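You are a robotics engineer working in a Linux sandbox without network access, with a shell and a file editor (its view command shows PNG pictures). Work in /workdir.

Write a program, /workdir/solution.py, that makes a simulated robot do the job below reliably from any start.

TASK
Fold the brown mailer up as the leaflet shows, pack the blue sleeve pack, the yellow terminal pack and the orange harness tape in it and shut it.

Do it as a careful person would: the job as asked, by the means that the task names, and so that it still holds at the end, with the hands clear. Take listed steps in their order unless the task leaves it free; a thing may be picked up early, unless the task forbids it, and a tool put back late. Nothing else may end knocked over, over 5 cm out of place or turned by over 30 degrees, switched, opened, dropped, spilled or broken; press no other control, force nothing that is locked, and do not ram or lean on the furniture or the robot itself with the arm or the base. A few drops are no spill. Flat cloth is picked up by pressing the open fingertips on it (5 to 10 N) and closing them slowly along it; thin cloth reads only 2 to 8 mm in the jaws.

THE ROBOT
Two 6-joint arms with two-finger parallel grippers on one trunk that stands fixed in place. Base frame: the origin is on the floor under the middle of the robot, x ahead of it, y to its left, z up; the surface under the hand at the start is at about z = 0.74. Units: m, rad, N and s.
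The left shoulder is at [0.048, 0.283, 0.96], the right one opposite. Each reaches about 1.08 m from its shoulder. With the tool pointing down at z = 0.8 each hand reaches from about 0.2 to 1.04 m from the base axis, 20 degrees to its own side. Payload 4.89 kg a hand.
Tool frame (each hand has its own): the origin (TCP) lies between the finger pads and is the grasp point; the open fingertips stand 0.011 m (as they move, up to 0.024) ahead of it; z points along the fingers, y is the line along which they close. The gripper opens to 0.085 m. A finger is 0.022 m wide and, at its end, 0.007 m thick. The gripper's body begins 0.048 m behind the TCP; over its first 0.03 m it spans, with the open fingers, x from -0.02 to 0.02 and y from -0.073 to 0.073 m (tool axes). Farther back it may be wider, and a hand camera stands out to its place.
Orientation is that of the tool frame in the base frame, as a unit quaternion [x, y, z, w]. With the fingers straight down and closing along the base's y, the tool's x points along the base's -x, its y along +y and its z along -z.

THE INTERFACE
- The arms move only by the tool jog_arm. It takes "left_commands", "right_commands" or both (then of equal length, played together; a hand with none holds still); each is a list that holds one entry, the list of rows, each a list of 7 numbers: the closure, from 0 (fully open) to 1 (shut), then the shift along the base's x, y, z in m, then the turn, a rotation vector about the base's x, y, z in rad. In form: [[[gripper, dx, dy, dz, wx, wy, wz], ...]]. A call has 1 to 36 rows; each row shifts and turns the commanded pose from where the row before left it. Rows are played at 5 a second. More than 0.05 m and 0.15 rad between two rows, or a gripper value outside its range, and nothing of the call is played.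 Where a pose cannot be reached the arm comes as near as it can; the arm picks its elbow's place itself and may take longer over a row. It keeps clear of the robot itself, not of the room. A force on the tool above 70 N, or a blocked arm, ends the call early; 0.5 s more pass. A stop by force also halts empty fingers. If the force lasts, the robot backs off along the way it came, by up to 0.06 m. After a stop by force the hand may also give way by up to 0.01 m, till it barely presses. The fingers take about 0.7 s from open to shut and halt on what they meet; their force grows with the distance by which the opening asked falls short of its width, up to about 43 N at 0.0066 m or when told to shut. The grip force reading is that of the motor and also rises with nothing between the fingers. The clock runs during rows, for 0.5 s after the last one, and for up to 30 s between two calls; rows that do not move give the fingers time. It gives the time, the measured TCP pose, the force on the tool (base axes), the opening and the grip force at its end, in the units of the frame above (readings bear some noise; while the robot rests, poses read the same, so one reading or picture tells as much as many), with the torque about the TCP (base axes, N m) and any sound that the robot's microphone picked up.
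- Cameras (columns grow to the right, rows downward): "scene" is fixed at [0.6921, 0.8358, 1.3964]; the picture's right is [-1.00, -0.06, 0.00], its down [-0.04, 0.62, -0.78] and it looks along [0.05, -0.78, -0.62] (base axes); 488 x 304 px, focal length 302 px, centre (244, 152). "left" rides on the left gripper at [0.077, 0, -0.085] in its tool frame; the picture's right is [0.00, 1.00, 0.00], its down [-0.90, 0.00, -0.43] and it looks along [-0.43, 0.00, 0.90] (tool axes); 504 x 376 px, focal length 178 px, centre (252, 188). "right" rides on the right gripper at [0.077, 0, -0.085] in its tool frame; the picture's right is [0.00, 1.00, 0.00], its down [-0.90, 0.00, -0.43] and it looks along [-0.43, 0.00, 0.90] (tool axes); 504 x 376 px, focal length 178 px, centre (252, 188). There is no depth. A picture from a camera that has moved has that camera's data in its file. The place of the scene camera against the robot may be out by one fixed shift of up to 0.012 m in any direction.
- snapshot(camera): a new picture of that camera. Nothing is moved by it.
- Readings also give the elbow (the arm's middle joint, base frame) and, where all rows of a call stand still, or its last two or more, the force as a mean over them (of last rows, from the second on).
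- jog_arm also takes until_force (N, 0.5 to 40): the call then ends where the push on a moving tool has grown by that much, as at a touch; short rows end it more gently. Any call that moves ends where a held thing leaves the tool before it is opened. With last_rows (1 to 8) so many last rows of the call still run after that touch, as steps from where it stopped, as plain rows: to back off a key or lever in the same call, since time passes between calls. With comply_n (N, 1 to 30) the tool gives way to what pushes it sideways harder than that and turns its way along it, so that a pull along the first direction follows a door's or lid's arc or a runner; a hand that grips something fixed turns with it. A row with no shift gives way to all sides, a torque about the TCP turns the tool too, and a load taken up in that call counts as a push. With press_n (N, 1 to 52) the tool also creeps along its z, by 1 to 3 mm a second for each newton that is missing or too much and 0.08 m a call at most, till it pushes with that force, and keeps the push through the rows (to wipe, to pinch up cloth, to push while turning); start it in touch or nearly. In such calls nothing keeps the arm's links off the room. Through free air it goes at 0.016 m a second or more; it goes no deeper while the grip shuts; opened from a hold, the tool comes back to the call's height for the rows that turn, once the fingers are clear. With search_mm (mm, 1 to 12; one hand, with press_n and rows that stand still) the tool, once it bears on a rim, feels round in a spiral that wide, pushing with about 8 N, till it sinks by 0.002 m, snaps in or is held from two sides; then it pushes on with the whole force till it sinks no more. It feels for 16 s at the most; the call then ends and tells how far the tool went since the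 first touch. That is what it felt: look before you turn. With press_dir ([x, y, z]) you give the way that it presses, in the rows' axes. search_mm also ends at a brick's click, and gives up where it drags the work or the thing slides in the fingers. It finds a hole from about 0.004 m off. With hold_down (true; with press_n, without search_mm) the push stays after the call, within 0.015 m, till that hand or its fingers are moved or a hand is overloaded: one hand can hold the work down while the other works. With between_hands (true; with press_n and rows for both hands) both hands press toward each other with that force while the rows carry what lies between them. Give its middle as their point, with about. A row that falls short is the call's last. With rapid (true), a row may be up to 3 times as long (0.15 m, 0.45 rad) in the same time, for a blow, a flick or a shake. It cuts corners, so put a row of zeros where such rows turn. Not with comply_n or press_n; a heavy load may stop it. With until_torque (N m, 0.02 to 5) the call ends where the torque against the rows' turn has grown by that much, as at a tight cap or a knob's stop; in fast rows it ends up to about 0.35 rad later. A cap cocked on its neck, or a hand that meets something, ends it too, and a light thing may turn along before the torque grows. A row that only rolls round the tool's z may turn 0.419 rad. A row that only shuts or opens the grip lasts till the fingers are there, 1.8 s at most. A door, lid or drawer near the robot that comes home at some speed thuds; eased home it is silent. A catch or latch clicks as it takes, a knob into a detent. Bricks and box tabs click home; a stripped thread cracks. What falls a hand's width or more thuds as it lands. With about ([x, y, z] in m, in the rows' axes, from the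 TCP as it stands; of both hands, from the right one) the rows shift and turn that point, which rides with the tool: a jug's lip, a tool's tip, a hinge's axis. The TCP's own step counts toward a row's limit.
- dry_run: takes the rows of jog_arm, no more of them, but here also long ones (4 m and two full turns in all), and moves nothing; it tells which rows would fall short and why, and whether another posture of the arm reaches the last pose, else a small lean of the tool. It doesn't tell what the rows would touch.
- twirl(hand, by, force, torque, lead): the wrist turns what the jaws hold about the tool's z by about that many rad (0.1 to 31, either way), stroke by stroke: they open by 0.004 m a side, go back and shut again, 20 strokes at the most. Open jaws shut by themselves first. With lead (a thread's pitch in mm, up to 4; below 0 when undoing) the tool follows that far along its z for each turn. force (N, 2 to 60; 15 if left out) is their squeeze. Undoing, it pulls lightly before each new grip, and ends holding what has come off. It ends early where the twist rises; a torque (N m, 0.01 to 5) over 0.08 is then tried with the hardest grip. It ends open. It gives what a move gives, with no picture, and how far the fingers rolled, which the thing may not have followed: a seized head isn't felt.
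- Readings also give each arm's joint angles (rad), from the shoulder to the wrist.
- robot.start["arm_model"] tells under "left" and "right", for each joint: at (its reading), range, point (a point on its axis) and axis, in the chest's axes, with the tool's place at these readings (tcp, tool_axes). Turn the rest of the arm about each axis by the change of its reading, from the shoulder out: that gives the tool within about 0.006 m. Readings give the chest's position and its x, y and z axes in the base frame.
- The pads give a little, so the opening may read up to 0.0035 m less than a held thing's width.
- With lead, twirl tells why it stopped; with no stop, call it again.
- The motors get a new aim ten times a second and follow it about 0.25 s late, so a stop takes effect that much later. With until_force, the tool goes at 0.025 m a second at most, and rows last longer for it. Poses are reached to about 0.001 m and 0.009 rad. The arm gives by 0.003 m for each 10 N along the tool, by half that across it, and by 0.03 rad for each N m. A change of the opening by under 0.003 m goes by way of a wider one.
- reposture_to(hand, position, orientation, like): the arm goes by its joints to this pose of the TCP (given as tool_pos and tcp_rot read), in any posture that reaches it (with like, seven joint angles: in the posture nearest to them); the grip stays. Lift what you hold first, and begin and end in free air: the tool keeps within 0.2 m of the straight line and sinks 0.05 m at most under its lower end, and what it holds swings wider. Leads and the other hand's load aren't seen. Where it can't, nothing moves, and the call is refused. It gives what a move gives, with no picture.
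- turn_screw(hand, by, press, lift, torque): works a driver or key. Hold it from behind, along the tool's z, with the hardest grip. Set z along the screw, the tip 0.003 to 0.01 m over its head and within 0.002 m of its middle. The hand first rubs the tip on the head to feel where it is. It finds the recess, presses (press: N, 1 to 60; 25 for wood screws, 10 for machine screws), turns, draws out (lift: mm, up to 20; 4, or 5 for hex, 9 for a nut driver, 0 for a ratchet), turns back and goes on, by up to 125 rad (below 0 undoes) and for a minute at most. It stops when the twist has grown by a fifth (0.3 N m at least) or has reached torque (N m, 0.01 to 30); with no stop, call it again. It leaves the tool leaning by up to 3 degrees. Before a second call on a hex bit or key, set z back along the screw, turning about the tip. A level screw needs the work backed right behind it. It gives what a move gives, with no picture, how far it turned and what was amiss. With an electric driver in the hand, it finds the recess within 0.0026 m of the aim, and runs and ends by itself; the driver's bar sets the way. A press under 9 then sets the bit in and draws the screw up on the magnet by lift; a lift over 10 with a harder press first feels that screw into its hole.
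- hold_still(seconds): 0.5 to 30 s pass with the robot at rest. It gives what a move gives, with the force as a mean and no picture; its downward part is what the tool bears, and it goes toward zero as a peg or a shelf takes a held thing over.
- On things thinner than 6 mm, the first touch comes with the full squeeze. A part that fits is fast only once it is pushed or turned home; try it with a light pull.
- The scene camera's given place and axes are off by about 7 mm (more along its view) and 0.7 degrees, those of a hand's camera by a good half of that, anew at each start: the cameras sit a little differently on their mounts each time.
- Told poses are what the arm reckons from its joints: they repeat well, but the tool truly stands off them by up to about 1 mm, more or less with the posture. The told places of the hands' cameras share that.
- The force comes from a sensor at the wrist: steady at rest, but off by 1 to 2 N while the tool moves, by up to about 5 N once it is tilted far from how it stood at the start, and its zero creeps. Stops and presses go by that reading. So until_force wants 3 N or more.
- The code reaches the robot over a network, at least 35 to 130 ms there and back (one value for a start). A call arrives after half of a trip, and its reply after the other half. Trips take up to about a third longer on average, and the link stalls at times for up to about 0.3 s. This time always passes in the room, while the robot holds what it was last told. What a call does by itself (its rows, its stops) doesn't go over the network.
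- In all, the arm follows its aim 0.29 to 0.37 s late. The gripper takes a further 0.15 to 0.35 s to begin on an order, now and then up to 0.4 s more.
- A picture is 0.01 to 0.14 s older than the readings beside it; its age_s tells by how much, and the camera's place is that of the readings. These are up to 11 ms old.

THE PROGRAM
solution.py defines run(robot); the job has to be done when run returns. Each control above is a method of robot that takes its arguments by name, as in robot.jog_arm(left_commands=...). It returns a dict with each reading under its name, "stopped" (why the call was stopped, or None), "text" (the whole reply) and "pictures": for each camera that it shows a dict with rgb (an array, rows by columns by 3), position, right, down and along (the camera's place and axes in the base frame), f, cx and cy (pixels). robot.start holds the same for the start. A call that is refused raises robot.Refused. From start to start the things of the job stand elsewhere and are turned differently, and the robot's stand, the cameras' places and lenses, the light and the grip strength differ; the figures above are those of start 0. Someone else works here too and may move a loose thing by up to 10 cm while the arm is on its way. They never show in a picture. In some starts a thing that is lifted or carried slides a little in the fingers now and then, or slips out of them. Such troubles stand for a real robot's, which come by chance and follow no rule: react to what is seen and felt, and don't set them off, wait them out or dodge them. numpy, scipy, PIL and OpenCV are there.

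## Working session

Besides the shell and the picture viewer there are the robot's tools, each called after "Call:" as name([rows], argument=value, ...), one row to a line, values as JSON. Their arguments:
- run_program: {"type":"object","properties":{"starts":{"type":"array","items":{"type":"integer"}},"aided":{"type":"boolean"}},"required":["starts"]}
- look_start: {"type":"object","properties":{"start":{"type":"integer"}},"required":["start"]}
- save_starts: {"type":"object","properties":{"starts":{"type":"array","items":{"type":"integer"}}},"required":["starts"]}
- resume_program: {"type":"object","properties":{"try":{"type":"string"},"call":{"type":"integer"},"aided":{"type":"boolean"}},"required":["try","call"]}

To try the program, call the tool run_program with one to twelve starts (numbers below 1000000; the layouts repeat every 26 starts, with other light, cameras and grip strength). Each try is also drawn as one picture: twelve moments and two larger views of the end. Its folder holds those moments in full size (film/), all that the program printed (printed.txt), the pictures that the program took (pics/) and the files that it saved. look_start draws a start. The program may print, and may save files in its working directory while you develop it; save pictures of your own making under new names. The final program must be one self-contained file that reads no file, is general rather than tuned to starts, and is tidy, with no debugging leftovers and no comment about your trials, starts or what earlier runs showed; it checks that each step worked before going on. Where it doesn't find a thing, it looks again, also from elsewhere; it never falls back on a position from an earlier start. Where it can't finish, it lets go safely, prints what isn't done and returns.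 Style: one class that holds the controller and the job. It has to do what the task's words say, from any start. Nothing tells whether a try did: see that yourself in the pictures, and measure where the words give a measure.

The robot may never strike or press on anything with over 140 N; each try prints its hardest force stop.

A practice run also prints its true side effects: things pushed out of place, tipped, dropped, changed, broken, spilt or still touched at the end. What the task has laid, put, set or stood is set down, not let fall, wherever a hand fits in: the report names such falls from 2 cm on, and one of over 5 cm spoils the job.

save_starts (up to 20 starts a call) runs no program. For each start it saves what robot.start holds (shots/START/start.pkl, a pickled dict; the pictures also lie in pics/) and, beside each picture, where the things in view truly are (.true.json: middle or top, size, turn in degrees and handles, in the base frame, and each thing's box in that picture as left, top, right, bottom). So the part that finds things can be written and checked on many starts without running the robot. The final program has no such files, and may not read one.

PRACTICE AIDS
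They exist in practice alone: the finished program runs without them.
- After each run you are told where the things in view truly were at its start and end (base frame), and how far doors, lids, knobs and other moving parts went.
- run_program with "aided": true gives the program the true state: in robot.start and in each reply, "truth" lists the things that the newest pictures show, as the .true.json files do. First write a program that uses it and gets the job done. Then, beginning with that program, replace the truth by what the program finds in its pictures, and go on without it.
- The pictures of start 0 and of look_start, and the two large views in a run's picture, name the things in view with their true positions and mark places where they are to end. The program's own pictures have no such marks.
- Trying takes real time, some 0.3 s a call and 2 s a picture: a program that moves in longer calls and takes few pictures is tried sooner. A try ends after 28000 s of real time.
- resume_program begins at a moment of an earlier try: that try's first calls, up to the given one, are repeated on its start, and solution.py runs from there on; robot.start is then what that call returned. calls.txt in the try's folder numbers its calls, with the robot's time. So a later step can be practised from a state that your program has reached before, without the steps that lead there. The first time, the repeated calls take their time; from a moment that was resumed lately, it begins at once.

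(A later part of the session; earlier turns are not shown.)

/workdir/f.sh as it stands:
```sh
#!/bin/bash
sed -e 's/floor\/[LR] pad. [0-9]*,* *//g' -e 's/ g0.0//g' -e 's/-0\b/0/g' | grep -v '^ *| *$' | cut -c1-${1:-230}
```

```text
truly, at the start (base frame, m): brown mailer middle [0.817, -0.171, 0.741], turned 124.0 degrees; blue sleeve pack middle [0.832, 0.104, 0.748], turned 170.0 degrees; brown mailer inside top [0.814, -0.173, 0.743], turned 124.0 degrees; yellow terminal pack middle [0.791, -0.446, 0.748], turned 172.0 degrees; orange harness tape middle [0.743, -0.576, 0.748], turned 60.0 degrees; brown mailer right inner wall middle [0.703, 0.001, 0.741], turned to 0.0 degrees (shut 90.0, open 0.0); brown mailer tuck flap middle [0.605, -0.311, 0.741], turned to -0.0 degrees (shut 90.0, open 0.0); brown mailer right wall top middle [0.724, -0.031, 0.741], turned to 0.0 degrees (shut 90.0, open 0.0); brown mailer left lid wing middle [0.734, -0.356, 0.741], turned to 0.0 degrees (shut 90.0, open 0.0); brown mailer right outer wall middle [0.746, -0.063, 0.741], turned to -0.0 degrees (shut 90.0, open 0.0); brown mailer lid middle [0.673, -0.266, 0.741], turned to -0.0 degrees (shut 90.0, open 0.0); brown mailer right back ear middle [0.683, -0.124, 0.741], turned to 0.0 degrees (shut 90.0, open 0.0); brown mailer right front ear middle [0.826, -0.03, 0.741], turned to -0.0 degrees (shut 90.0, open 0.0); brown mailer right lid wing middle [0.614, -0.176, 0.741], turned to -0.0 degrees (shut 90.0, open 0.0); brown mailer left back ear middle [0.808, -0.312, 0.741], turned to 0.0 degrees (shut 90.0, open 0.0); brown mailer back wall middle [0.744, -0.219, 0.741], turned to -0.0 degrees (shut 90.0, open 0.0)
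truly, at the end (base frame, m): brown mailer right wall top middle [0.736, -0.09, 0.812], turned to 91.1 degrees (shut 90.0, open 0.0); brown mailer left wall top middle [0.737, 0.09, 0.812], turned to 91.5 degrees (shut 90.0, open 0.0); brown mailer right outer wall middle [0.736, -0.093, 0.777], turned to 89.6 degrees (shut 90.0, open 0.0); brown mailer left outer wall middle [0.737, 0.094, 0.777], turned to 89.6 degrees (shut 90.0, open 0.0); brown mailer right inner wall middle [0.736, -0.086, 0.778], turned to 88.3 degrees (shut 90.0, open 0.0); brown mailer right lid wing middle [0.739, -0.082, 0.784], turned to 89.2 degrees (shut 90.0, open 0.0); brown mailer left lid wing middle [0.739, 0.083, 0.784], turned to 89.2 degrees (shut 90.0, open 0.0); brown mailer lid middle [0.737, 0.0, 0.81], turned to 91.4 degrees (shut 90.0, open 0.0); brown mailer front wall middle [0.684, 0.0, 0.777], turned to 88.7 degrees (shut 90.0, open 0.0); brown mailer tuck flap middle [0.688, 0.0, 0.776], turned to 88.2 degrees (shut 90.0, open 0.0)
truly, parts that move: brown mailer right inner wall turns from 90 (shut) to 0 (open) degrees: 0 at the start, 0 to 110.4 on the way, 88.3 at the end; brown mailer tuck flap turns from 90 (shut) to 0 (open) degrees: -0 at the start, -0.7 to 115.4 on the way, 88.2 at the end; brown mailer right wall top turns from 90 (shut) to 0 (open) degrees: 0 at the start, 0 to 97.7 on the way, 91.1 at the end; brown mailer left lid wing turns from 90 (shut) to 0 (open) degrees: 0 at the start, 0 to 161.1 on the way, 89.2 at the end; brown mailer right outer wall turns from 90 (shut) to 0 (open) degrees: -0 at the start, -0.3 to 90.3 on the way, 89.6 at the end; brown mailer lid turns from 90 (shut) to 0 (open) degrees: -0 at the start, -3 to 91.6 on the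 way, 91.4 at the end; brown mailer right back ear turns from 90 (shut) to 0 (open) degrees: 0 at the start, -20.5 to 162.1 on the way, 89.5 at the end; brown mailer right front ear turns from 90 (shut) to 0 (open) degrees: -0 at the start, -21.6 to 170.1 on the way, 89.5 at the end
The mailer is folded, packed and shut.

start 73: the program ran to its end; ended at 671 s after 263 calls; force stops 0; side effects: none; picture: runs/036_start73/film.png
truly, at the start (base frame, m): brown mailer middle [0.717, -0.024, 0.741], turned -84.0 degrees; blue sleeve pack middle [0.796, 0.4, 0.748], turned 132.0 degrees; brown mailer inside top [0.721, -0.023, 0.743], turned -84.0 degrees; yellow terminal pack middle [0.835, -0.436, 0.748], turned -148.0 degrees; orange harness tape middle [0.88, -0.278, 0.748], turned 21.0 degrees; brown mailer left front ear middle [0.62, 0.079, 0.741], turned to -0.0 degrees (shut 90.0, open 0.0); brown mailer left inner wall middle [0.694, 0.181, 0.741], turned to -0.0 degrees (shut 90.0, open 0.0); brown mailer left wall top middle [0.699, 0.143, 0.741], turned to -0.0 degrees (shut 90.0, open 0.0); brown mailer left outer wall middle [0.703, 0.104, 0.741], turned to -0.0 degrees (shut 90.0, open 0.0); brown mailer front wall middle [0.631, -0.034, 0.741], turned to -0.0 degrees (shut 90.0, open 0.0); brown mailer left back ear middle [0.79, 0.098, 0.741], turned to 0.0 degrees (shut 90.0, open 0.0)
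truly, at the end (base frame, m): brown mailer left wall top middle [0.689, 0.093, 0.813], turned to 89.5 degrees (shut 90.0, open 0.0); brown mailer right wall top middle [0.69, -0.088, 0.813], turned to 87.4 degrees (shut 90.0, open 0.0); brown mailer left outer wall middle [0.689, 0.096, 0.777], turned to 89.6 degrees (shut 90.0, open 0.0); brown mailer right front ear middle [0.66, -0.088, 0.776], turned to 89.5 degrees (shut 90.0, open 0.0); brown mailer right outer wall middle [0.69, -0.091, 0.777], turned to 89.6 degrees (shut 90.0, open 0.0); brown mailer right inner wall middle [0.69, -0.084, 0.778], turned to 92.0 degrees (shut 90.0, open 0.0); brown mailer right lid wing middle [0.692, -0.08, 0.784], turned to 89.8 degrees (shut 90.0, open 0.0); brown mailer lid middle [0.69, 0.002, 0.81], turned to 91.4 degrees (shut 90.0, open 0.0); brown mailer front wall middle [0.637, 0.002, 0.777], turned to 87.9 degrees (shut 90.0, open 0.0)
truly, parts that move: brown mailer left front ear turns from 90 (shut) to 0 (open) degrees: -0 at the start, -24 to 172 on the way, 89.4 at the end; brown mailer left inner wall turns from 90 (shut) to 0 (open) degrees: -0 at the start, -0 to 108.9 on the way, 89.9 at the end; brown mailer left wall top turns from 90 (shut) to 0 (open) degrees: -0 at the start, -0 to 93.8 on the way, 89.5 at the end; brown mailer left outer wall turns from 90 (shut) to 0 (open) degrees: -0 at the start, -0 to 90.4 on the way, 89.6 at the end; brown mailer front wall turns from 90 (shut) to 0 (open) degrees: -0 at the start, -1.3 to 145.3 on the way, 87.9 at the end; brown mailer left back ear turns from 90 (shut) to 0 (open) degrees: 0 at the start, -21.4 to 165.3 on the way, 89.5 at the end; brown mailer right inner wall turns from 90 (shut) to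 0 (open) degrees: -0 at the start, -0 to 109.6 on the way, 92 at the end; brown mailer right wall top turns from 90 (shut) to 0 (open) degrees: -0 at the start, -0 to 97.8 on the way, 87.4 at the end
The mailer is folded, packed and shut.

start 74: the program ran to its end; ended at 697 s after 294 calls; force stops 0; side effects: none; picture: runs/036_start74/film.png
truly, at the start (base frame, m): brown mailer middle [0.741, -0.048, 0.741], turned -110.0 degrees; blue sleeve pack middle [0.738, 0.305, 0.748], turned 146.0 degrees; brown mailer inside top [0.744, -0.049, 0.743], turned -110.0 degrees; yellow terminal pack middle [0.701, -0.337, 0.748], turned 172.0 degrees; orange harness tape middle [0.882, -0.363, 0.748], turned 42.0 degrees; brown mailer right inner wall middle [0.669, -0.241, 0.741], turned to -0.0 degrees (shut 90.0, open 0.0); brown mailer right wall top middle [0.682, -0.205, 0.741], turned to -0.0 degrees (shut 90.0, open 0.0); brown mailer right outer wall middle [0.696, -0.169, 0.741], turned to -0.0 degrees (shut 90.0, open 0.0); brown mailer right front ear middle [0.621, -0.124, 0.741], turned to -0.0 degrees (shut 90.0, open 0.0); brown mailer left front ear middle [0.7, 0.087, 0.741], turned to -0.0 degrees (shut 90.0, open 0.0); brown mailer right back ear middle [0.782, -0.183, 0.741], turned to 0.0 degrees (shut 90.0, open 0.0); brown mailer front wall middle [0.659, -0.018, 0.741], turned to 0.0 degrees (shut 90.0, open 0.0); brown mailer left wall top middle [0.799, 0.109, 0.741], turned to -0.0 degrees (shut 90.0, open 0.0); brown mailer left inner wall middle [0.812, 0.145, 0.741], turned to -0.0 degrees (shut 90.0, open 0.0); brown mailer left outer wall middle [0.786, 0.073, 0.741], turned to -0.0 degrees (shut 90.0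, open 0.0); brown mailer right lid wing middle [0.864, -0.209, 0.741], turned to 0.0 degrees (shut 90.0, open 0.0)
truly, at the end (base frame, m): brown mailer left wall top middle [0.691, 0.091, 0.813], turned to 89.6 degrees (shut 90.0, open 0.0); brown mailer right wall top middle [0.688, -0.09, 0.812], turned to 92.2 degrees (shut 90.0, open 0.0); brown mailer left outer wall middle [0.691, 0.094, 0.777], turned to 89.6 degrees (shut 90.0, open 0.0); brown mailer right outer wall middle [0.688, -0.093, 0.777], turned to 89.6 degrees (shut 90.0, open 0.0); brown mailer right front ear middle [0.658, -0.089, 0.776], turned to 89.5 degrees (shut 90.0, open 0.0); brown mailer right inner wall middle [0.688, -0.086, 0.778], turned to 87.2 degrees (shut 90.0, open 0.0); brown mailer right lid wing middle [0.69, -0.082, 0.784], turned to 89.2 degrees (shut 90.0, open 0.0); brown mailer lid middle [0.69, 0.0, 0.81], turned to 91.4 degrees (shut 90.0, open 0.0); brown mailer front wall middle [0.636, 0.001, 0.777], turned to 87.6 degrees (shut 90.0, open 0.0); brown mailer tuck flap middle [0.64, 0.001, 0.776], turned to 88.2 degrees (shut 90.0, open 0.0); brown mailer back wall middle [0.74, 0.0, 0.777], turned to 91.1 degrees (shut 90.0, open 0.0)
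truly, parts that move: brown mailer right inner wall turns from 90 (shut) to 0 (open) degrees: -0 at the start, -0 to 109.9 on the way, 87.2 at the end; brown mailer right wall top turns from 90 (shut) to 0 (open) degrees: -0 at the start, -0 to 98.1 on the way, 92.2 at the end; brown mailer right outer wall turns from 90 (shut) to 0 (open) degrees: -0 at the start, -0.1 to 90.4 on the way, 89.6 at the end; brown mailer right front ear turns from 90 (shut) to 0 (open) degrees: -0 at the start, -22 to 172 on the way, 89.5 at the end; brown mailer left front ear turns from 90 (shut) to 0 (open) degrees: -0 at the start, -22 to 172 on the way, 89.4 at the end; brown mailer right back ear turns from 90 (shut) to 0 (open) degrees: 0 at the start, -22 to 161.9 on the way, 89.5 at the end; brown mailer front wall turns from 90 (shut) to 0 (open) degrees: 0 at the start, -1 to 144.6 on the way, 87.6 at the end; brown mailer left wall top turns from 90 (shut) to 0 (open) degrees: -0 at the start, -0 to 95.1 on the way, 89.6 at the end
The mailer is folded, packed and shut.

start 75: the program ran to its end; ended at 362 s after 136 calls; force stops 1, the hardest at 74 N; side effects: none; picture: runs/036_start75/film.png
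truly, at the start (base frame, m): brown mailer middle [0.729, 0.012, 0.741], turned -79.0 degrees; blue sleeve pack middle [0.847, 0.343, 0.748], turned 155.0 degrees; brown mailer inside top [0.733, 0.012, 0.743], turned -79.0 degrees; yellow terminal pack middle [0.785, -0.329, 0.748], turned 106.0 degrees; orange harness tape middle [0.894, -0.223, 0.748], turned 169.0 degrees; brown mailer left front ear middle [0.625, 0.107, 0.741], turned to -0.0 degrees (shut 90.0, open 0.0); brown mailer left inner wall middle [0.692, 0.214, 0.741], turned to -0.0 degrees (shut 90.0, open 0.0); brown mailer left wall top middle [0.699, 0.177, 0.741], turned to -0.0 degrees (shut 90.0, open 0.0); brown mailer left outer wall middle [0.706, 0.138, 0.741], turned to -0.0 degrees (shut 90.0, open 0.0); brown mailer front wall middle [0.644, -0.004, 0.741], turned to 0.0 degrees (shut 90.0, open 0.0); brown mailer right front ear middle [0.666, -0.115, 0.741], turned to -0.0 degrees (shut 90.0, open 0.0); brown mailer right inner wall middle [0.767, -0.191, 0.741], turned to -0.0 degrees (shut 90.0, open 0.0); brown mailer left back ear middle [0.793, 0.138, 0.741], turned to 0.0 degrees (shut 90.0, open 0.0); brown mailer right wall top middle [0.76, -0.153, 0.741], turned to -0.0 degrees (shut 90.0, open 0.0); brown mailer right outer wall middle [0.753, -0.115, 0.741], turned to -0.0 degrees (shut 90.0, open 0.0); brown mailer back wall middle [0.815, 0.028, 0.741], turned to -0.0 degrees (shut 90.0, open 0.0)
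truly, at the end (base frame, m): brown mailer middle [0.662, 0.036, 0.741], turned -94.0 degrees; blue sleeve pack middle [0.847, 0.343, 0.748], turned 155.0 degrees; brown mailer inside top [0.666, 0.035, 0.743], turned -94.0 degrees; yellow terminal pack middle [0.785, -0.329, 0.748], turned 106.0 degrees; orange harness tape middle [0.894, -0.223, 0.748], turned 169.0 degrees; brown mailer right lid wing middle [0.718, -0.076, 0.861], turned to -1.0 degrees (shut 90.0, open 0.0); brown mailer left wall top middle [0.668, 0.126, 0.812], turned to 93.1 degrees (shut 90.0, open 0.0); brown mailer right inner wall middle [0.651, -0.125, 0.828], turned to -43.0 degrees (shut 90.0, open 0.0); brown mailer left front ear middle [0.639, 0.127, 0.776], turned to 89.5 degrees (shut 90.0, open 0.0); brown mailer front wall middle [0.61, 0.039, 0.777], turned to 89.8 degrees (shut 90.0, open 0.0); brown mailer left lid wing middle [0.731, 0.139, 0.861], turned to 1.3 degrees (shut 90.0, open 0.0); brown mailer tuck flap middle [0.733, 0.031, 0.943], turned to 0.8 degrees (shut 90.0, open 0.0); brown mailer left inner wall middle [0.668, 0.122, 0.778], turned to 86.3 degrees (shut 90.0, open 0.0); brown mailer lid middle [0.725, 0.031, 0.862], turned to -0.5 degrees (shut 90.0, open 0.0); brown mailer left outer wall middle [0.668, 0.129, 0.777], turned to 89.6 degrees (shut 90.0, open 0.0); brown mailer left back ear middle [0.7, 0.123, 0.778], turned to 89.4 degrees (shut 90.0, open 0.0)
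truly, parts that move: brown mailer left front ear turns from 90 (shut) to 0 (open) degrees: -0 at the start, -19.7 to 172 on the way, 89.5 at the end; brown mailer left inner wall turns from 90 (shut) to 0 (open) degrees: -0 at the start, -8.5 to 111.5 on the way, 86.3 at the end; brown mailer left wall top turns from 90 (shut) to 0 (open) degrees: -0 at the start, -1.3 to 96.2 on the way, 93.1 at the end; brown mailer left outer wall turns from 90 (shut) to 0 (open) degrees: -0 at the start, -0 to 90.4 on the way, 89.6 at the end; brown mailer front wall turns from 90 (shut) to 0 (open) degrees: 0 at the start, -1 to 143.9 on the way, 89.8 at the end; brown mailer right front ear turns from 90 (shut) to 0 (open) degrees: -0 at the start, -19.7 to 172 on the way, 91.4 at the end; brown mailer right inner wall turns from 90 (shut) to 0 (open) degrees: -0 at the start, -77.6 to 7.6 on the way, -43 at the end; brown mailer left back ear turns from 90 (shut) to 0 (open) degrees: 0 at the start, -21.5 to 164.5 on the way, 89.4 at the end
Stopped: an arm was held up on its way. Not done: fold the ears in and roll the sides over them; pack the yellow terminal pack; pack the orange harness tape; pack the blue sleeve pack; shut the mailer.

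start 76: the program ran to its end; ended at 657 s after 269 calls; force stops 0; side effects: none; picture: runs/036_start76/film.png
truly, at the start (base frame, m): brown mailer middle [0.729, 0.033, 0.741], turned -71.0 degrees; blue sleeve pack middle [0.873, 0.347, 0.748], turned -65.0 degrees; brown mailer inside top [0.733, 0.034, 0.743], turned -71.0 degrees; yellow terminal pack middle [0.896, -0.295, 0.748], turned 107.0 degrees; orange harness tape middle [0.709, -0.341, 0.748], turned -122.0 degrees; brown mailer left inner wall middle [0.661, 0.227, 0.741], turned to -0.0 degrees (shut 90.0, open 0.0); brown mailer left wall top middle [0.674, 0.191, 0.741], turned to -0.0 degrees (shut 90.0, open 0.0); brown mailer left outer wall middle [0.686, 0.155, 0.741], turned to -0.0 degrees (shut 90.0, open 0.0); brown mailer left back ear middle [0.773, 0.167, 0.741], turned to 0.0 degrees (shut 90.0, open 0.0); brown mailer left front ear middle [0.611, 0.111, 0.741], turned to -0.0 degrees (shut 90.0, open 0.0); brown mailer left lid wing middle [0.855, 0.191, 0.741], turned to 0.0 degrees (shut 90.0, open 0.0); brown mailer right front ear middle [0.685, -0.102, 0.741], turned to -0.0 degrees (shut 90.0, open 0.0); brown mailer back wall middle [0.811, 0.062, 0.741], turned to -0.0 degrees (shut 90.0, open 0.0); brown mailer right inner wall middle [0.797, -0.161, 0.741], turned to -0.0 degrees (shut 90.0, open 0.0); brown mailer right wall top middle [0.784, -0.126, 0.741], turned to -0.0 degrees (shut 90.0, open 0.0); brown mailer front wall middle [0.647, 0.004, 0.741], turned to 0.0 degrees (shut 90.0, open 0.0)
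truly, at the end (base frame, m): brown mailer left wall top middle [0.66, 0.092, 0.813], turned to 88.6 degrees (shut 90.0, open 0.0); brown mailer right wall top middle [0.658, -0.089, 0.813], turned to 89.9 degrees (shut 90.0, open 0.0); brown mailer left outer wall middle [0.66, 0.095, 0.777], turned to 89.6 degrees (shut 90.0, open 0.0); brown mailer right outer wall middle [0.658, -0.092, 0.777], turned to 89.6 degrees (shut 90.0, open 0.0); brown mailer left inner wall middle [0.66, 0.088, 0.778], turned to 90.9 degrees (shut 90.0, open 0.0); brown mailer right inner wall middle [0.658, -0.085, 0.778], turned to 89.5 degrees (shut 90.0, open 0.0); brown mailer right lid wing middle [0.66, -0.081, 0.784], turned to 89.2 degrees (shut 90.0, open 0.0); brown mailer lid middle [0.659, 0.001, 0.81], turned to 91.4 degrees (shut 90.0, open 0.0); brown mailer front wall middle [0.607, 0.002, 0.777], turned to 89.3 degrees (shut 90.0, open 0.0)
truly, parts that move: brown mailer left inner wall turns from 90 (shut) to 0 (open) degrees: -0 at the start, -0 to 109.3 on the way, 90.9 at the end; brown mailer left wall top turns from 90 (shut) to 0 (open) degrees: -0 at the start, -0 to 96.2 on the way, 88.6 at the end; brown mailer left outer wall turns from 90 (shut) to 0 (open) degrees: -0 at the start, -0 to 90.4 on the way, 89.6 at the end; brown mailer left back ear turns from 90 (shut) to 0 (open) degrees: 0 at the start, -22.3 to 163 on the way, 89.5 at the end; brown mailer left front ear turns from 90 (shut) to 0 (open) degrees: -0 at the start, -22.9 to 172 on the way, 89.5 at the end; brown mailer left lid wing turns from 90 (shut) to 0 (open) degrees: 0 at the start, 0 to 163.6 on the way, 89.2 at the end; brown mailer right front ear turns from 90 (shut) to 0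 (open) degrees: -0 at the start, -22.9 to 171 on the way, 89.5 at the end; brown mailer back wall turns from 90 (shut) to 0 (open) degrees: -0 at the start, -0.8 to 146.3 on the way, 91.1 at the end
The mailer is folded, packed and shut.

start 77: the program ran to its end; ended at 668 s after 263 calls; force stops 0; side effects: none; picture: runs/036_start77/film.png
truly, at the start (base frame, m): brown mailer middle [0.727, -0.073, 0.741], turned -80.0 degrees; blue sleeve pack middle [0.916, 0.247, 0.748], turned 158.0 degrees; brown mailer inside top [0.731, -0.073, 0.743], turned -80.0 degrees; yellow terminal pack middle [0.919, -0.292, 0.748], turned 113.0 degrees; orange harness tape middle [0.706, -0.461, 0.748], turned -86.0 degrees; brown mailer left inner wall middle [0.691, 0.129, 0.741], turned to -0.0 degrees (shut 90.0, open 0.0); brown mailer right front ear middle [0.663, -0.199, 0.741], turned to -0.0 degrees (shut 90.0, open 0.0); brown mailer left front ear middle [0.623, 0.023, 0.741], turned to -0.0 degrees (shut 90.0, open 0.0); brown mailer left wall top middle [0.697, 0.092, 0.741], turned to -0.0 degrees (shut 90.0, open 0.0); brown mailer left outer wall middle [0.704, 0.054, 0.741], turned to -0.0 degrees (shut 90.0, open 0.0); brown mailer right wall top middle [0.757, -0.238, 0.741], turned to -0.0 degrees (shut 90.0, open 0.0); brown mailer right inner wall middle [0.764, -0.276, 0.741], turned to -0.0 degrees (shut 90.0, open 0.0); brown mailer right outer wall middle [0.75, -0.2, 0.741], turned to -0.0 degrees (shut 90.0, open 0.0); brown mailer front wall middle [0.642, -0.089, 0.741], turned to -0.0 degrees (shut 90.0, open 0.0); brown mailer left back ear middle [0.791, 0.053, 0.741], turned to 0.0 degrees (shut 90.0, open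 0.0); brown mailer right back ear middle [0.831, -0.169, 0.741], turned to 0.0 degrees (shut 90.0, open 0.0)
truly, at the end (base frame, m): brown mailer left wall top middle [0.689, 0.09, 0.813], turned to 88.0 degrees (shut 90.0, open 0.0); brown mailer right wall top middle [0.688, -0.09, 0.812], turned to 92.9 degrees (shut 90.0, open 0.0); brown mailer left outer wall middle [0.689, 0.094, 0.777], turned to 89.6 degrees (shut 90.0, open 0.0); brown mailer right outer wall middle [0.688, -0.093, 0.777], turned to 89.6 degrees (shut 90.0, open 0.0); brown mailer right inner wall middle [0.688, -0.086, 0.778], turned to 86.5 degrees (shut 90.0, open 0.0); brown mailer right lid wing middle [0.69, -0.082, 0.784], turned to 89.2 degrees (shut 90.0, open 0.0); brown mailer lid middle [0.689, 0.0, 0.81], turned to 91.4 degrees (shut 90.0, open 0.0); brown mailer front wall middle [0.637, 0.001, 0.777], turned to 89.2 degrees (shut 90.0, open 0.0)
truly, parts that move: brown mailer left inner wall turns from 90 (shut) to 0 (open) degrees: -0 at the start, -0 to 109.6 on the way, 91.5 at the end; brown mailer right front ear turns from 90 (shut) to 0 (open) degrees: -0 at the start, -20.8 to 172 on the way, 89.5 at the end; brown mailer left front ear turns from 90 (shut) to 0 (open) degrees: -0 at the start, -20.8 to 172 on the way, 89.5 at the end; brown mailer left wall top turns from 90 (shut) to 0 (open) degrees: -0 at the start, -0 to 97.3 on the way, 88 at the end; brown mailer left outer wall turns from 90 (shut) to 0 (open) degrees: -0 at the start, -0 to 90.5 on the way, 89.6 at the end; brown mailer right wall top turns from 90 (shut) to 0 (open) degrees: -0 at the start, -0 to 98.1 on the way, 92.9 at the end; brown mailer right inner wall turns from 90 (shut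) to 0 (open) degrees: -0 at the start, -0 to 110.1 on the way, 86.5 at the end; brown mailer right outer wall turns from 90 (shut) to 0 (open) degrees: -0 at the start, -0.1 to 90.4 on the way, 89.6 at the end
The mailer is folded, packed and shut.
```

```bash
cd /workdir && wc -l core.py && cat runs/036_start75/log.txt | ./f.sh 200 | tail -120
```

```text
1072 core.py
[4] overview brown mailer [728.3   7.7  11. ] 0.82: L(680,220,320 F0,0,0) R(680,-220,320 F0,0,0)  | d 729.0,11.7,10.6 
[13] surveyed 0.97 [570.   14.3 180.5]: L(-29,320,160 F0,0,0) R(-150,-307,160 F0,0,0)  | d 0.5,1.9,0.3 
[17] relocated 0.92: L(133,142,70 F0,0,0) R(132,-143,70 F-1,0,0)  | d 0.1,2.5,0.4 
[19] touched: L(131,142,-1 F0,0,4) R(132,-141,-1 F-2,-1,7)  | d 0.1,2.5,0.4 
[20] slid: L(129,122,-1 F4,3,8) R(128,-121,-1 F4,1,6)  | d 0.6,1.7,0.5 
[26] overview brown mailer [594.3 -21.3   0.6] 0.95: L(87,240,320 F0,0,0) R(83,-201,320 F0,0,0)  | d 0.3,1.3,0.5 
[28] seesaw: L(244,160,22 F1,-2,2) R(-105,-34,-11 F1,-1,1)  | d 0.1,2.6,0.5 t11
[33] hold: L(243,57,12 F1,0,1) R(34,-5,4 F0,-3,24) bw=8 l=6 | d -1.5,1.7,-1.9 
[34] lid lifted: L(245,169,23 F1,-2,2) R(34,-5,4 F-1,-4,26) bw=26 | d 0.9,1.7,-2.2 
[37] relocated 0.94: L(19,120,159 F0,0,0) R(37,-4,4 F-1,-3,24) bw=26 | d 1.8,1.1,0.4 
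[37] shows (205, 225) (-175, -160) 0: 1.00 of 1.00: L(19,120,159 F0,0,0) R(37,-4,4 F-1,-3,24) bw=26 | d 1.8,1.1,0.4 
[40] creased: L(-8,28,34 F-7,0,11) R(37,-4,3 F0,-3,25) bw=26 fw=144 lfe=-20 rfe=-20 | d 2.0,1.3,0.4 
[42] creased: L(-8,28,34 F-6,0,11) R(38,-4,3 F0,-4,25) bw=26 fw=144 lfe=-20 rfe=-20 | d 2.2,1.3,0.6 
[44] creased: L(-9,28,34 F-6,0,10) R(38,-4,3 F0,-3,25) bw=26 fw=143 lfe=-19 rfe=-19 | d 2.2,1.3,0.6 
[46] front done: L(-111,28,80 F0,-1,2) R(38,-4,3 F1,-4,25) bw=26 fw=85 lfe=-7 rfe=-7 | d 2.2,1.3,0.6 
[51] hold: L(49,71,191 F0,0,1) R(16,-153,7 F-5,-1,29) bw=22 fw=82 lfe=-7 rfe=-7 | d 1.8,1.0,0.4 
[53] relocated 0.99: L(49,73,191 F0,0,0) R(17,-151,7 F-5,-1,30) bw=22 fw=82 lfe=-7 rfe=-7 | d 2.5,2.7,0.2 
[57] creased: L(7,-1,36 F4,0,13) R(17,-152,7 F-3,-1,28) bw=146 fw=82 lbe=-20 rbe=-20 rfe=-7 rwt=2 | d 0.1,2.5,0.7 
[59] creased: L(7,0,35 F6,0,10) R(17,-152,7 F-2,-2,30) bw=146 fw=82 lbe=-22 rbe=-22 rfe=-7 rwt=2 | d -1.2,2.5,1.5 
[61] creased: L(6,0,34 F6,1,10) R(18,-152,7 F-1,-1,31) bw=146 fw=82 lbe=-21 rbe=-21 rfe=-7 rwt=2 | d -2.5,2.5,1.6 
[63] back done: L(120,219,109 F1,-1,1) R(18,-152,7 F-2,-1,31) bw=85 fw=82 lbe=-8 rbe=-8 rfe=-7 rwt=2 | d -2.5,2.5,1.6 
[68] front taken: L(-52,49,45 g2.9 F0,0,1) R(-50,-219,151 F1,-2,-1) bw=82 fw=90 lbe=-8 lfe=-7 rfe=-7 | d 0.3,3.4,0.0 
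[69] carried: L(-52,48,45 g2.9 F0,-1,1) R(-126,-239,150 F2,-2,-1) bw=82 fw=90 lbe=-8 lfe=-7 rfe=-7 | d 0.4,3.5,0.4 
[71] back ear: L(-52,48,46 g3.1 F1,0,1) R(43,-57,28 F-2,-2,2) bw=66 fw=89 lbe=-8 lfe=-7 rbe=161 rfe=-7 | d 0.4,4.0,0.5 t1
[73] front ear: L(-53,49,45 g2.9 F-2,0,1) R(-35,-59,41 F2,-1,0) bw=67 fw=89 lbe=-8 lfe=-7 rbe=85 rfe=172 | d 0.6,3.4,0.2 t1
[78] shows (-53, -53) (-105, -125) 50: 0.00 of 1.00: L(-52,48,46 g2.9 F0,0,2) R(-50,-221,150 F2,-2,-2) bw=67 fw=89 lbe=-8 lfe=-7 rbe=85 rfe=91 | d 0.3,2.7,0.1 t1
[78] shows (53, 53) (-105, -125) 50: 0.00 of 1.00: L(-52,48,46 g2.9 F0,0,2) R(-50,-221,150 F2,-2,-2) bw=67 fw=89 lbe=-8 lfe=-7 rbe=85 rfe=91 | d 0.3,2.7,0.1 t1
[81] front taken: L(-51,221,150 F0,-1,1) R(-52,-48,45 g2.9 F0,-1,-1) bw=67 fw=89 lfe=-7 rbe=85 rfe=91 | d 0.7,3.3,0.1 t1
[83] back ear: L(44,57,28 F-1,0,2) R(-51,-48,45 g2.9 F2,-2,0) bw=65 fw=89 lbe=164 lfe=-7 rbe=85 rfe=91 | d 0.2,2.6,0.4 t1
[85] front ear: L(-35,59,40 F1,0,2) R(-52,-48,45 g2.9 F0,-2,-1) bw=65 fw=89 lbe=88 lfe=172 rbe=85 rfe=91 | d -1.2,3.0,0.3 t1
[90] shows (-53, -53) (105, 125) 50: 0.00 of 1.00: L(-50,219,151 F0,-1,1) R(-52,-48,45 g2.9 F1,-2,-1) bw=65 fw=89 lfe=91 rbe=85 rfe=91 | d 0.7,3.3,0.1 t1
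[90] shows (53, 53) (105, 125) 50: 0.08 of 1.00: L(-50,219,151 F0,-1,1) R(-52,-48,45 g2.9 F1,-2,-1) bw=65 fw=89 lfe=91 rbe=85 rfe=91 | d 0.7,3.3,0.1 t1
[91] tipped: L(-30,262,12 F1,-2,2) R(-33,-48,73 g2.9 F1,-1,-1) bw=66 fw=89 lfe=91 rbe=85 rfe=91 | d 3.0,3.2,0.2 t18
[92] under: L(-30,218,31 F0,-1,1) R(-51,-48,46 g2.9 F2,-2,1) bw=67 fw=90 lbe=88 lfe=91 liw=-8 low=29 rbe=85 rfe=91 | d 0.2,2.0,0.1 t1
[93] side up: L(-30,81,118 F1,0,3) R(-51,-48,45 g2.9 F1,-2,1) bw=67 fw=90 lbe=90 lfe=91 liw=14 low=90 lwt=9 rbe=85 rfe=91 | d 0.4,2.4,0.2 t1
[94] side released: L(-13,270,41 F0,-2,2) R(-51,-48,46 g2.9 F1,-2,2) bw=67 fw=90 lfe=91 liw=2 rbe=85 rfe=91 | d 0.4,2.3,0.2 t1
[96] back squared: L(59,31,50 F1,-1,0) R(-51,-48,45 g2.9 F1,-1,1) bw=92 fw=90 lbe=88 lfe=91 low=42 rbe=85 rfe=91 | d 0.6,2.4,0.0 t1
[97] squared: L(101,280,80 F1,-2,2) R(-51,-48,46 g2.9 F2,-1,1) bw=85 fw=90 lfe=91 liw=2 rbe=85 rfe=91 | d 0.7,2.3,0.1 t1
[99] risen: L(-13,124,107 g53.5 F1,-1,2) R(-51,-48,45 g2.9 F1,-2,1) bw=85 fw=90 lbe=89 lfe=91 liw=6 low=86 lwt=4 rbe=85 rfe=91 | d 0.6,2.4,0.0 t1
[100] over: L(-13,70,67 g54.7 F0,5,6) R(-51,-48,45 g2.9 F1,-4,0) fw=90 lbe=91 lfe=92 liw=26 low=90 lwt=61 rbe=85 rfe=91 | d 0.6,1.6,0.2 t1
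[101] down: L(-13,81,21 g28.8 F0,1,0) R(-51,-48,45 g2.9 F0,-2,1) bw=85 fw=90 lbe=89 lfe=91 liw=62 low=89 lwt=96 rbe=85 rfe=91 | d 0.4,1.4,0.2 t1
       b(190,341,8 -26deg t0) y(122,-330,8 -74deg t0) o(232,-225,8 -12deg t0)
[103] squeezed: L(-13,90,23 g9.1 F-1,2,0) R(-51,-49,45 g2.9 F1,-4,1) bw=85 fw=90 lbe=90 lfe=90 liw=112 low=90 lwt=69 rbe=85 rfe=91 | d 0.4,1.0,0.3 t1
[104] seated: L(-13,90,23 g9.1 F-3,2,11) R(-52,-49,45 g2.9 F2,-4,0) bw=85 fw=90 lbe=90 lfe=90 liw=111 low=90 lwt=69 rbe=85 rfe=91 | d 0.2,1.0,0.5 t1
[106] pressed: L(-13,88,75 F-3,1,14) R(-52,-48,45 g2.9 F2,-1,0) fw=90 lbe=90 lfe=90 liw=109 low=90 lwt=70 rbe=85 rfe=91 | d 0.4,2.1,0.3 t1
[110] squeezed: L(-14,91,23 g9.1 F0,2,0) R(-52,-48,45 g2.9 F1,-3,0) bw=85 fw=90 lbe=90 lfe=90 liw=110 low=90 lwt=70 rbe=85 rfe=91 | d 0.2,1.2,0.5 t1
[111] seated: L(-14,90,22 g9.6 F-2,3,8) R(-51,-49,45 g2.9 F2,-3,0) bw=85 fw=90 lbe=90 lfe=90 liw=101 low=90 lwt=79 rbe=85 rfe=91 | d 0.2,1.0,0.5 t1
   >> 113 heard: click
[113] pressed: L(-14,88,72 F0,-1,14) R(-52,-48,45 g2.9 F2,-1,0) fw=90 lbe=89 lfe=90 liw=86 low=90 lwt=94 rbe=85 rfe=91 | d 0.4,2.1,0.3 t1
[116] rolled: L(-17,321,160 F0,0,0) R(-51,-48,45 g2.9 F0,-2,0) bw=85 fw=90 lfe=90 liw=86 lwt=94 rbe=85 rfe=91 | d 0.3,2.0,0.4 t1
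[119] front taken: L(-51,48,45 g2.9 F-1,0,4) R(-50,-220,149 F2,-1,-1) bw=85 fw=90 lbe=89 lfe=90 liw=86 low=90 lwt=94 rbe=85 rfe=91 | d 1.3,2.7,0.3 
[120] tipped: L(-33,48,73 g2.9 F-1,-1,-1) R(-30,-262,11 F3,-2,-1) bw=85 fw=91 lbe=89 lfe=90 liw=86 low=90 lwt=94 | d 4.3,2.5,0.3 t16
[121] under: L(-50,48,46 g3.1 F1,1,3) R(-30,-218,31 F3,-3,-2) bw=85 fw=91 lbe=89 lfe=90 liw=86 low=90 lwt=94 riw=8 row=14 rwt=8 | d 1.6,3.8,0.5 t1
[122] side up: L(-50,48,45 g2.9 F1,0,2) R(-30,-82,118 F2,-3,-2) fw=90 lbe=89 lfe=90 liw=86 low=90 lwt=94 rfe=91 riw=7 row=90 rwt=8 | d 1.6,3.4,0.4 
[123] side released: L(-50,48,45 g2.9 F0,0,3) R(-14,-270,40 F3,-2,-2) bw=85 fw=90 lbe=89 lfe=90 liw=86 low=90 lwt=94 | d 1.6,3.5,0.4 
[125] back squared: L(-51,48,45 g2.9 F-2,0,3) R(59,-30,50 F5,0,-3) bw=91 fw=90 lbe=90 lfe=90 liw=86 low=90 lwt=94 l=2 rbe=86 row=40 | d 0.6,3.0,0.1 
[126] squared: L(-51,48,45 g2.9 F1,0,2) R(100,-280,80 F2,-1,-2) bw=91 fw=90 lbe=90 lfe=90 liw=86 low=90 lwt=94 rfe=91 | d 0.7,3.2,0.1 
[128] risen: L(-50,48,45 g2.9 F0,0,4) R(-14,-124,107 g55.9 F2,-2,-1) fw=90 lbe=90 lfe=90 liw=86 low=90 lwt=93 rfe=91 riw=2 row=56 rwt=2 | d 1.4,3.0,0.5 t1
   !! 129 right off [ 2.4 -5.9 22.1] 2.2 deg [ -6.9 -17.8  46.9] [ 10.  32.   0. 100. 139.  66.  11.]
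[129] over: L(-51,49,45 g3.1 F1,2,0) R(-11,-74,87 g54.7 F-7,-18,47) fw=90 lfe=90 liw=86 low=90 lwt=93 rbe=99 rfe=117 riw=-27 row=91 rwt=7 | d 1.6,5.0,0.5 
   >> 130 stops so far: 1, the hardest at 74 N | stopped in row 10 (right hand): the force on the tool passed its limit at 74 N (the readings are from after the stop); the commanded pose is now the me
   >> 130 stops so far 1, the hardest at 74 N
   !! 130 right off [ 4.   8.6 51.9] 4.0 deg [-3.2 0.9  8.4] [ 20.  35.   0.  91. 130.  92.  19.]
[130] failed an arm was held up on its way: L(-50,49,45 g2.9 F-1,2,2) R(-8,-74,73 g36.5 F-3,-1,8) fw=90 lfe=90 liw=86 low=90 lwt=93 rbe=89 rfe=94 riw=-78 row=87 rwt=84 | d 2.1,5.0,0.7 
       b(190,341,8 -26deg t0) y(122,-330,8 -74deg t0) o(232,-225,8 -12deg t0)
   >> 131 stops so far: 1, the hardest at 74 N
   >> 131 stops so far 1, the hardest at 74 N
   >> 132 stops so far: 1, the hardest at 74 N
   >> 132 stops so far 1, the hardest at 74 N
   >> 133 stops so far: 1, the hardest at 74 N
   >> 133 stops so far 1, the hardest at 74 N
   >> 134 stops so far: 1, the hardest at 74 N | stopped in row 2 (right hand): touch
   >> 134 stops so far 1, the hardest at 74 N
   >> 135 stops so far: 1, the hardest at 74 N
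   >> 135 stops so far 1, the hardest at 74 N
   >> 136 stops so far: 1, the hardest at 74 N
   >> 136 stops so far 1, the hardest at 74 N
```

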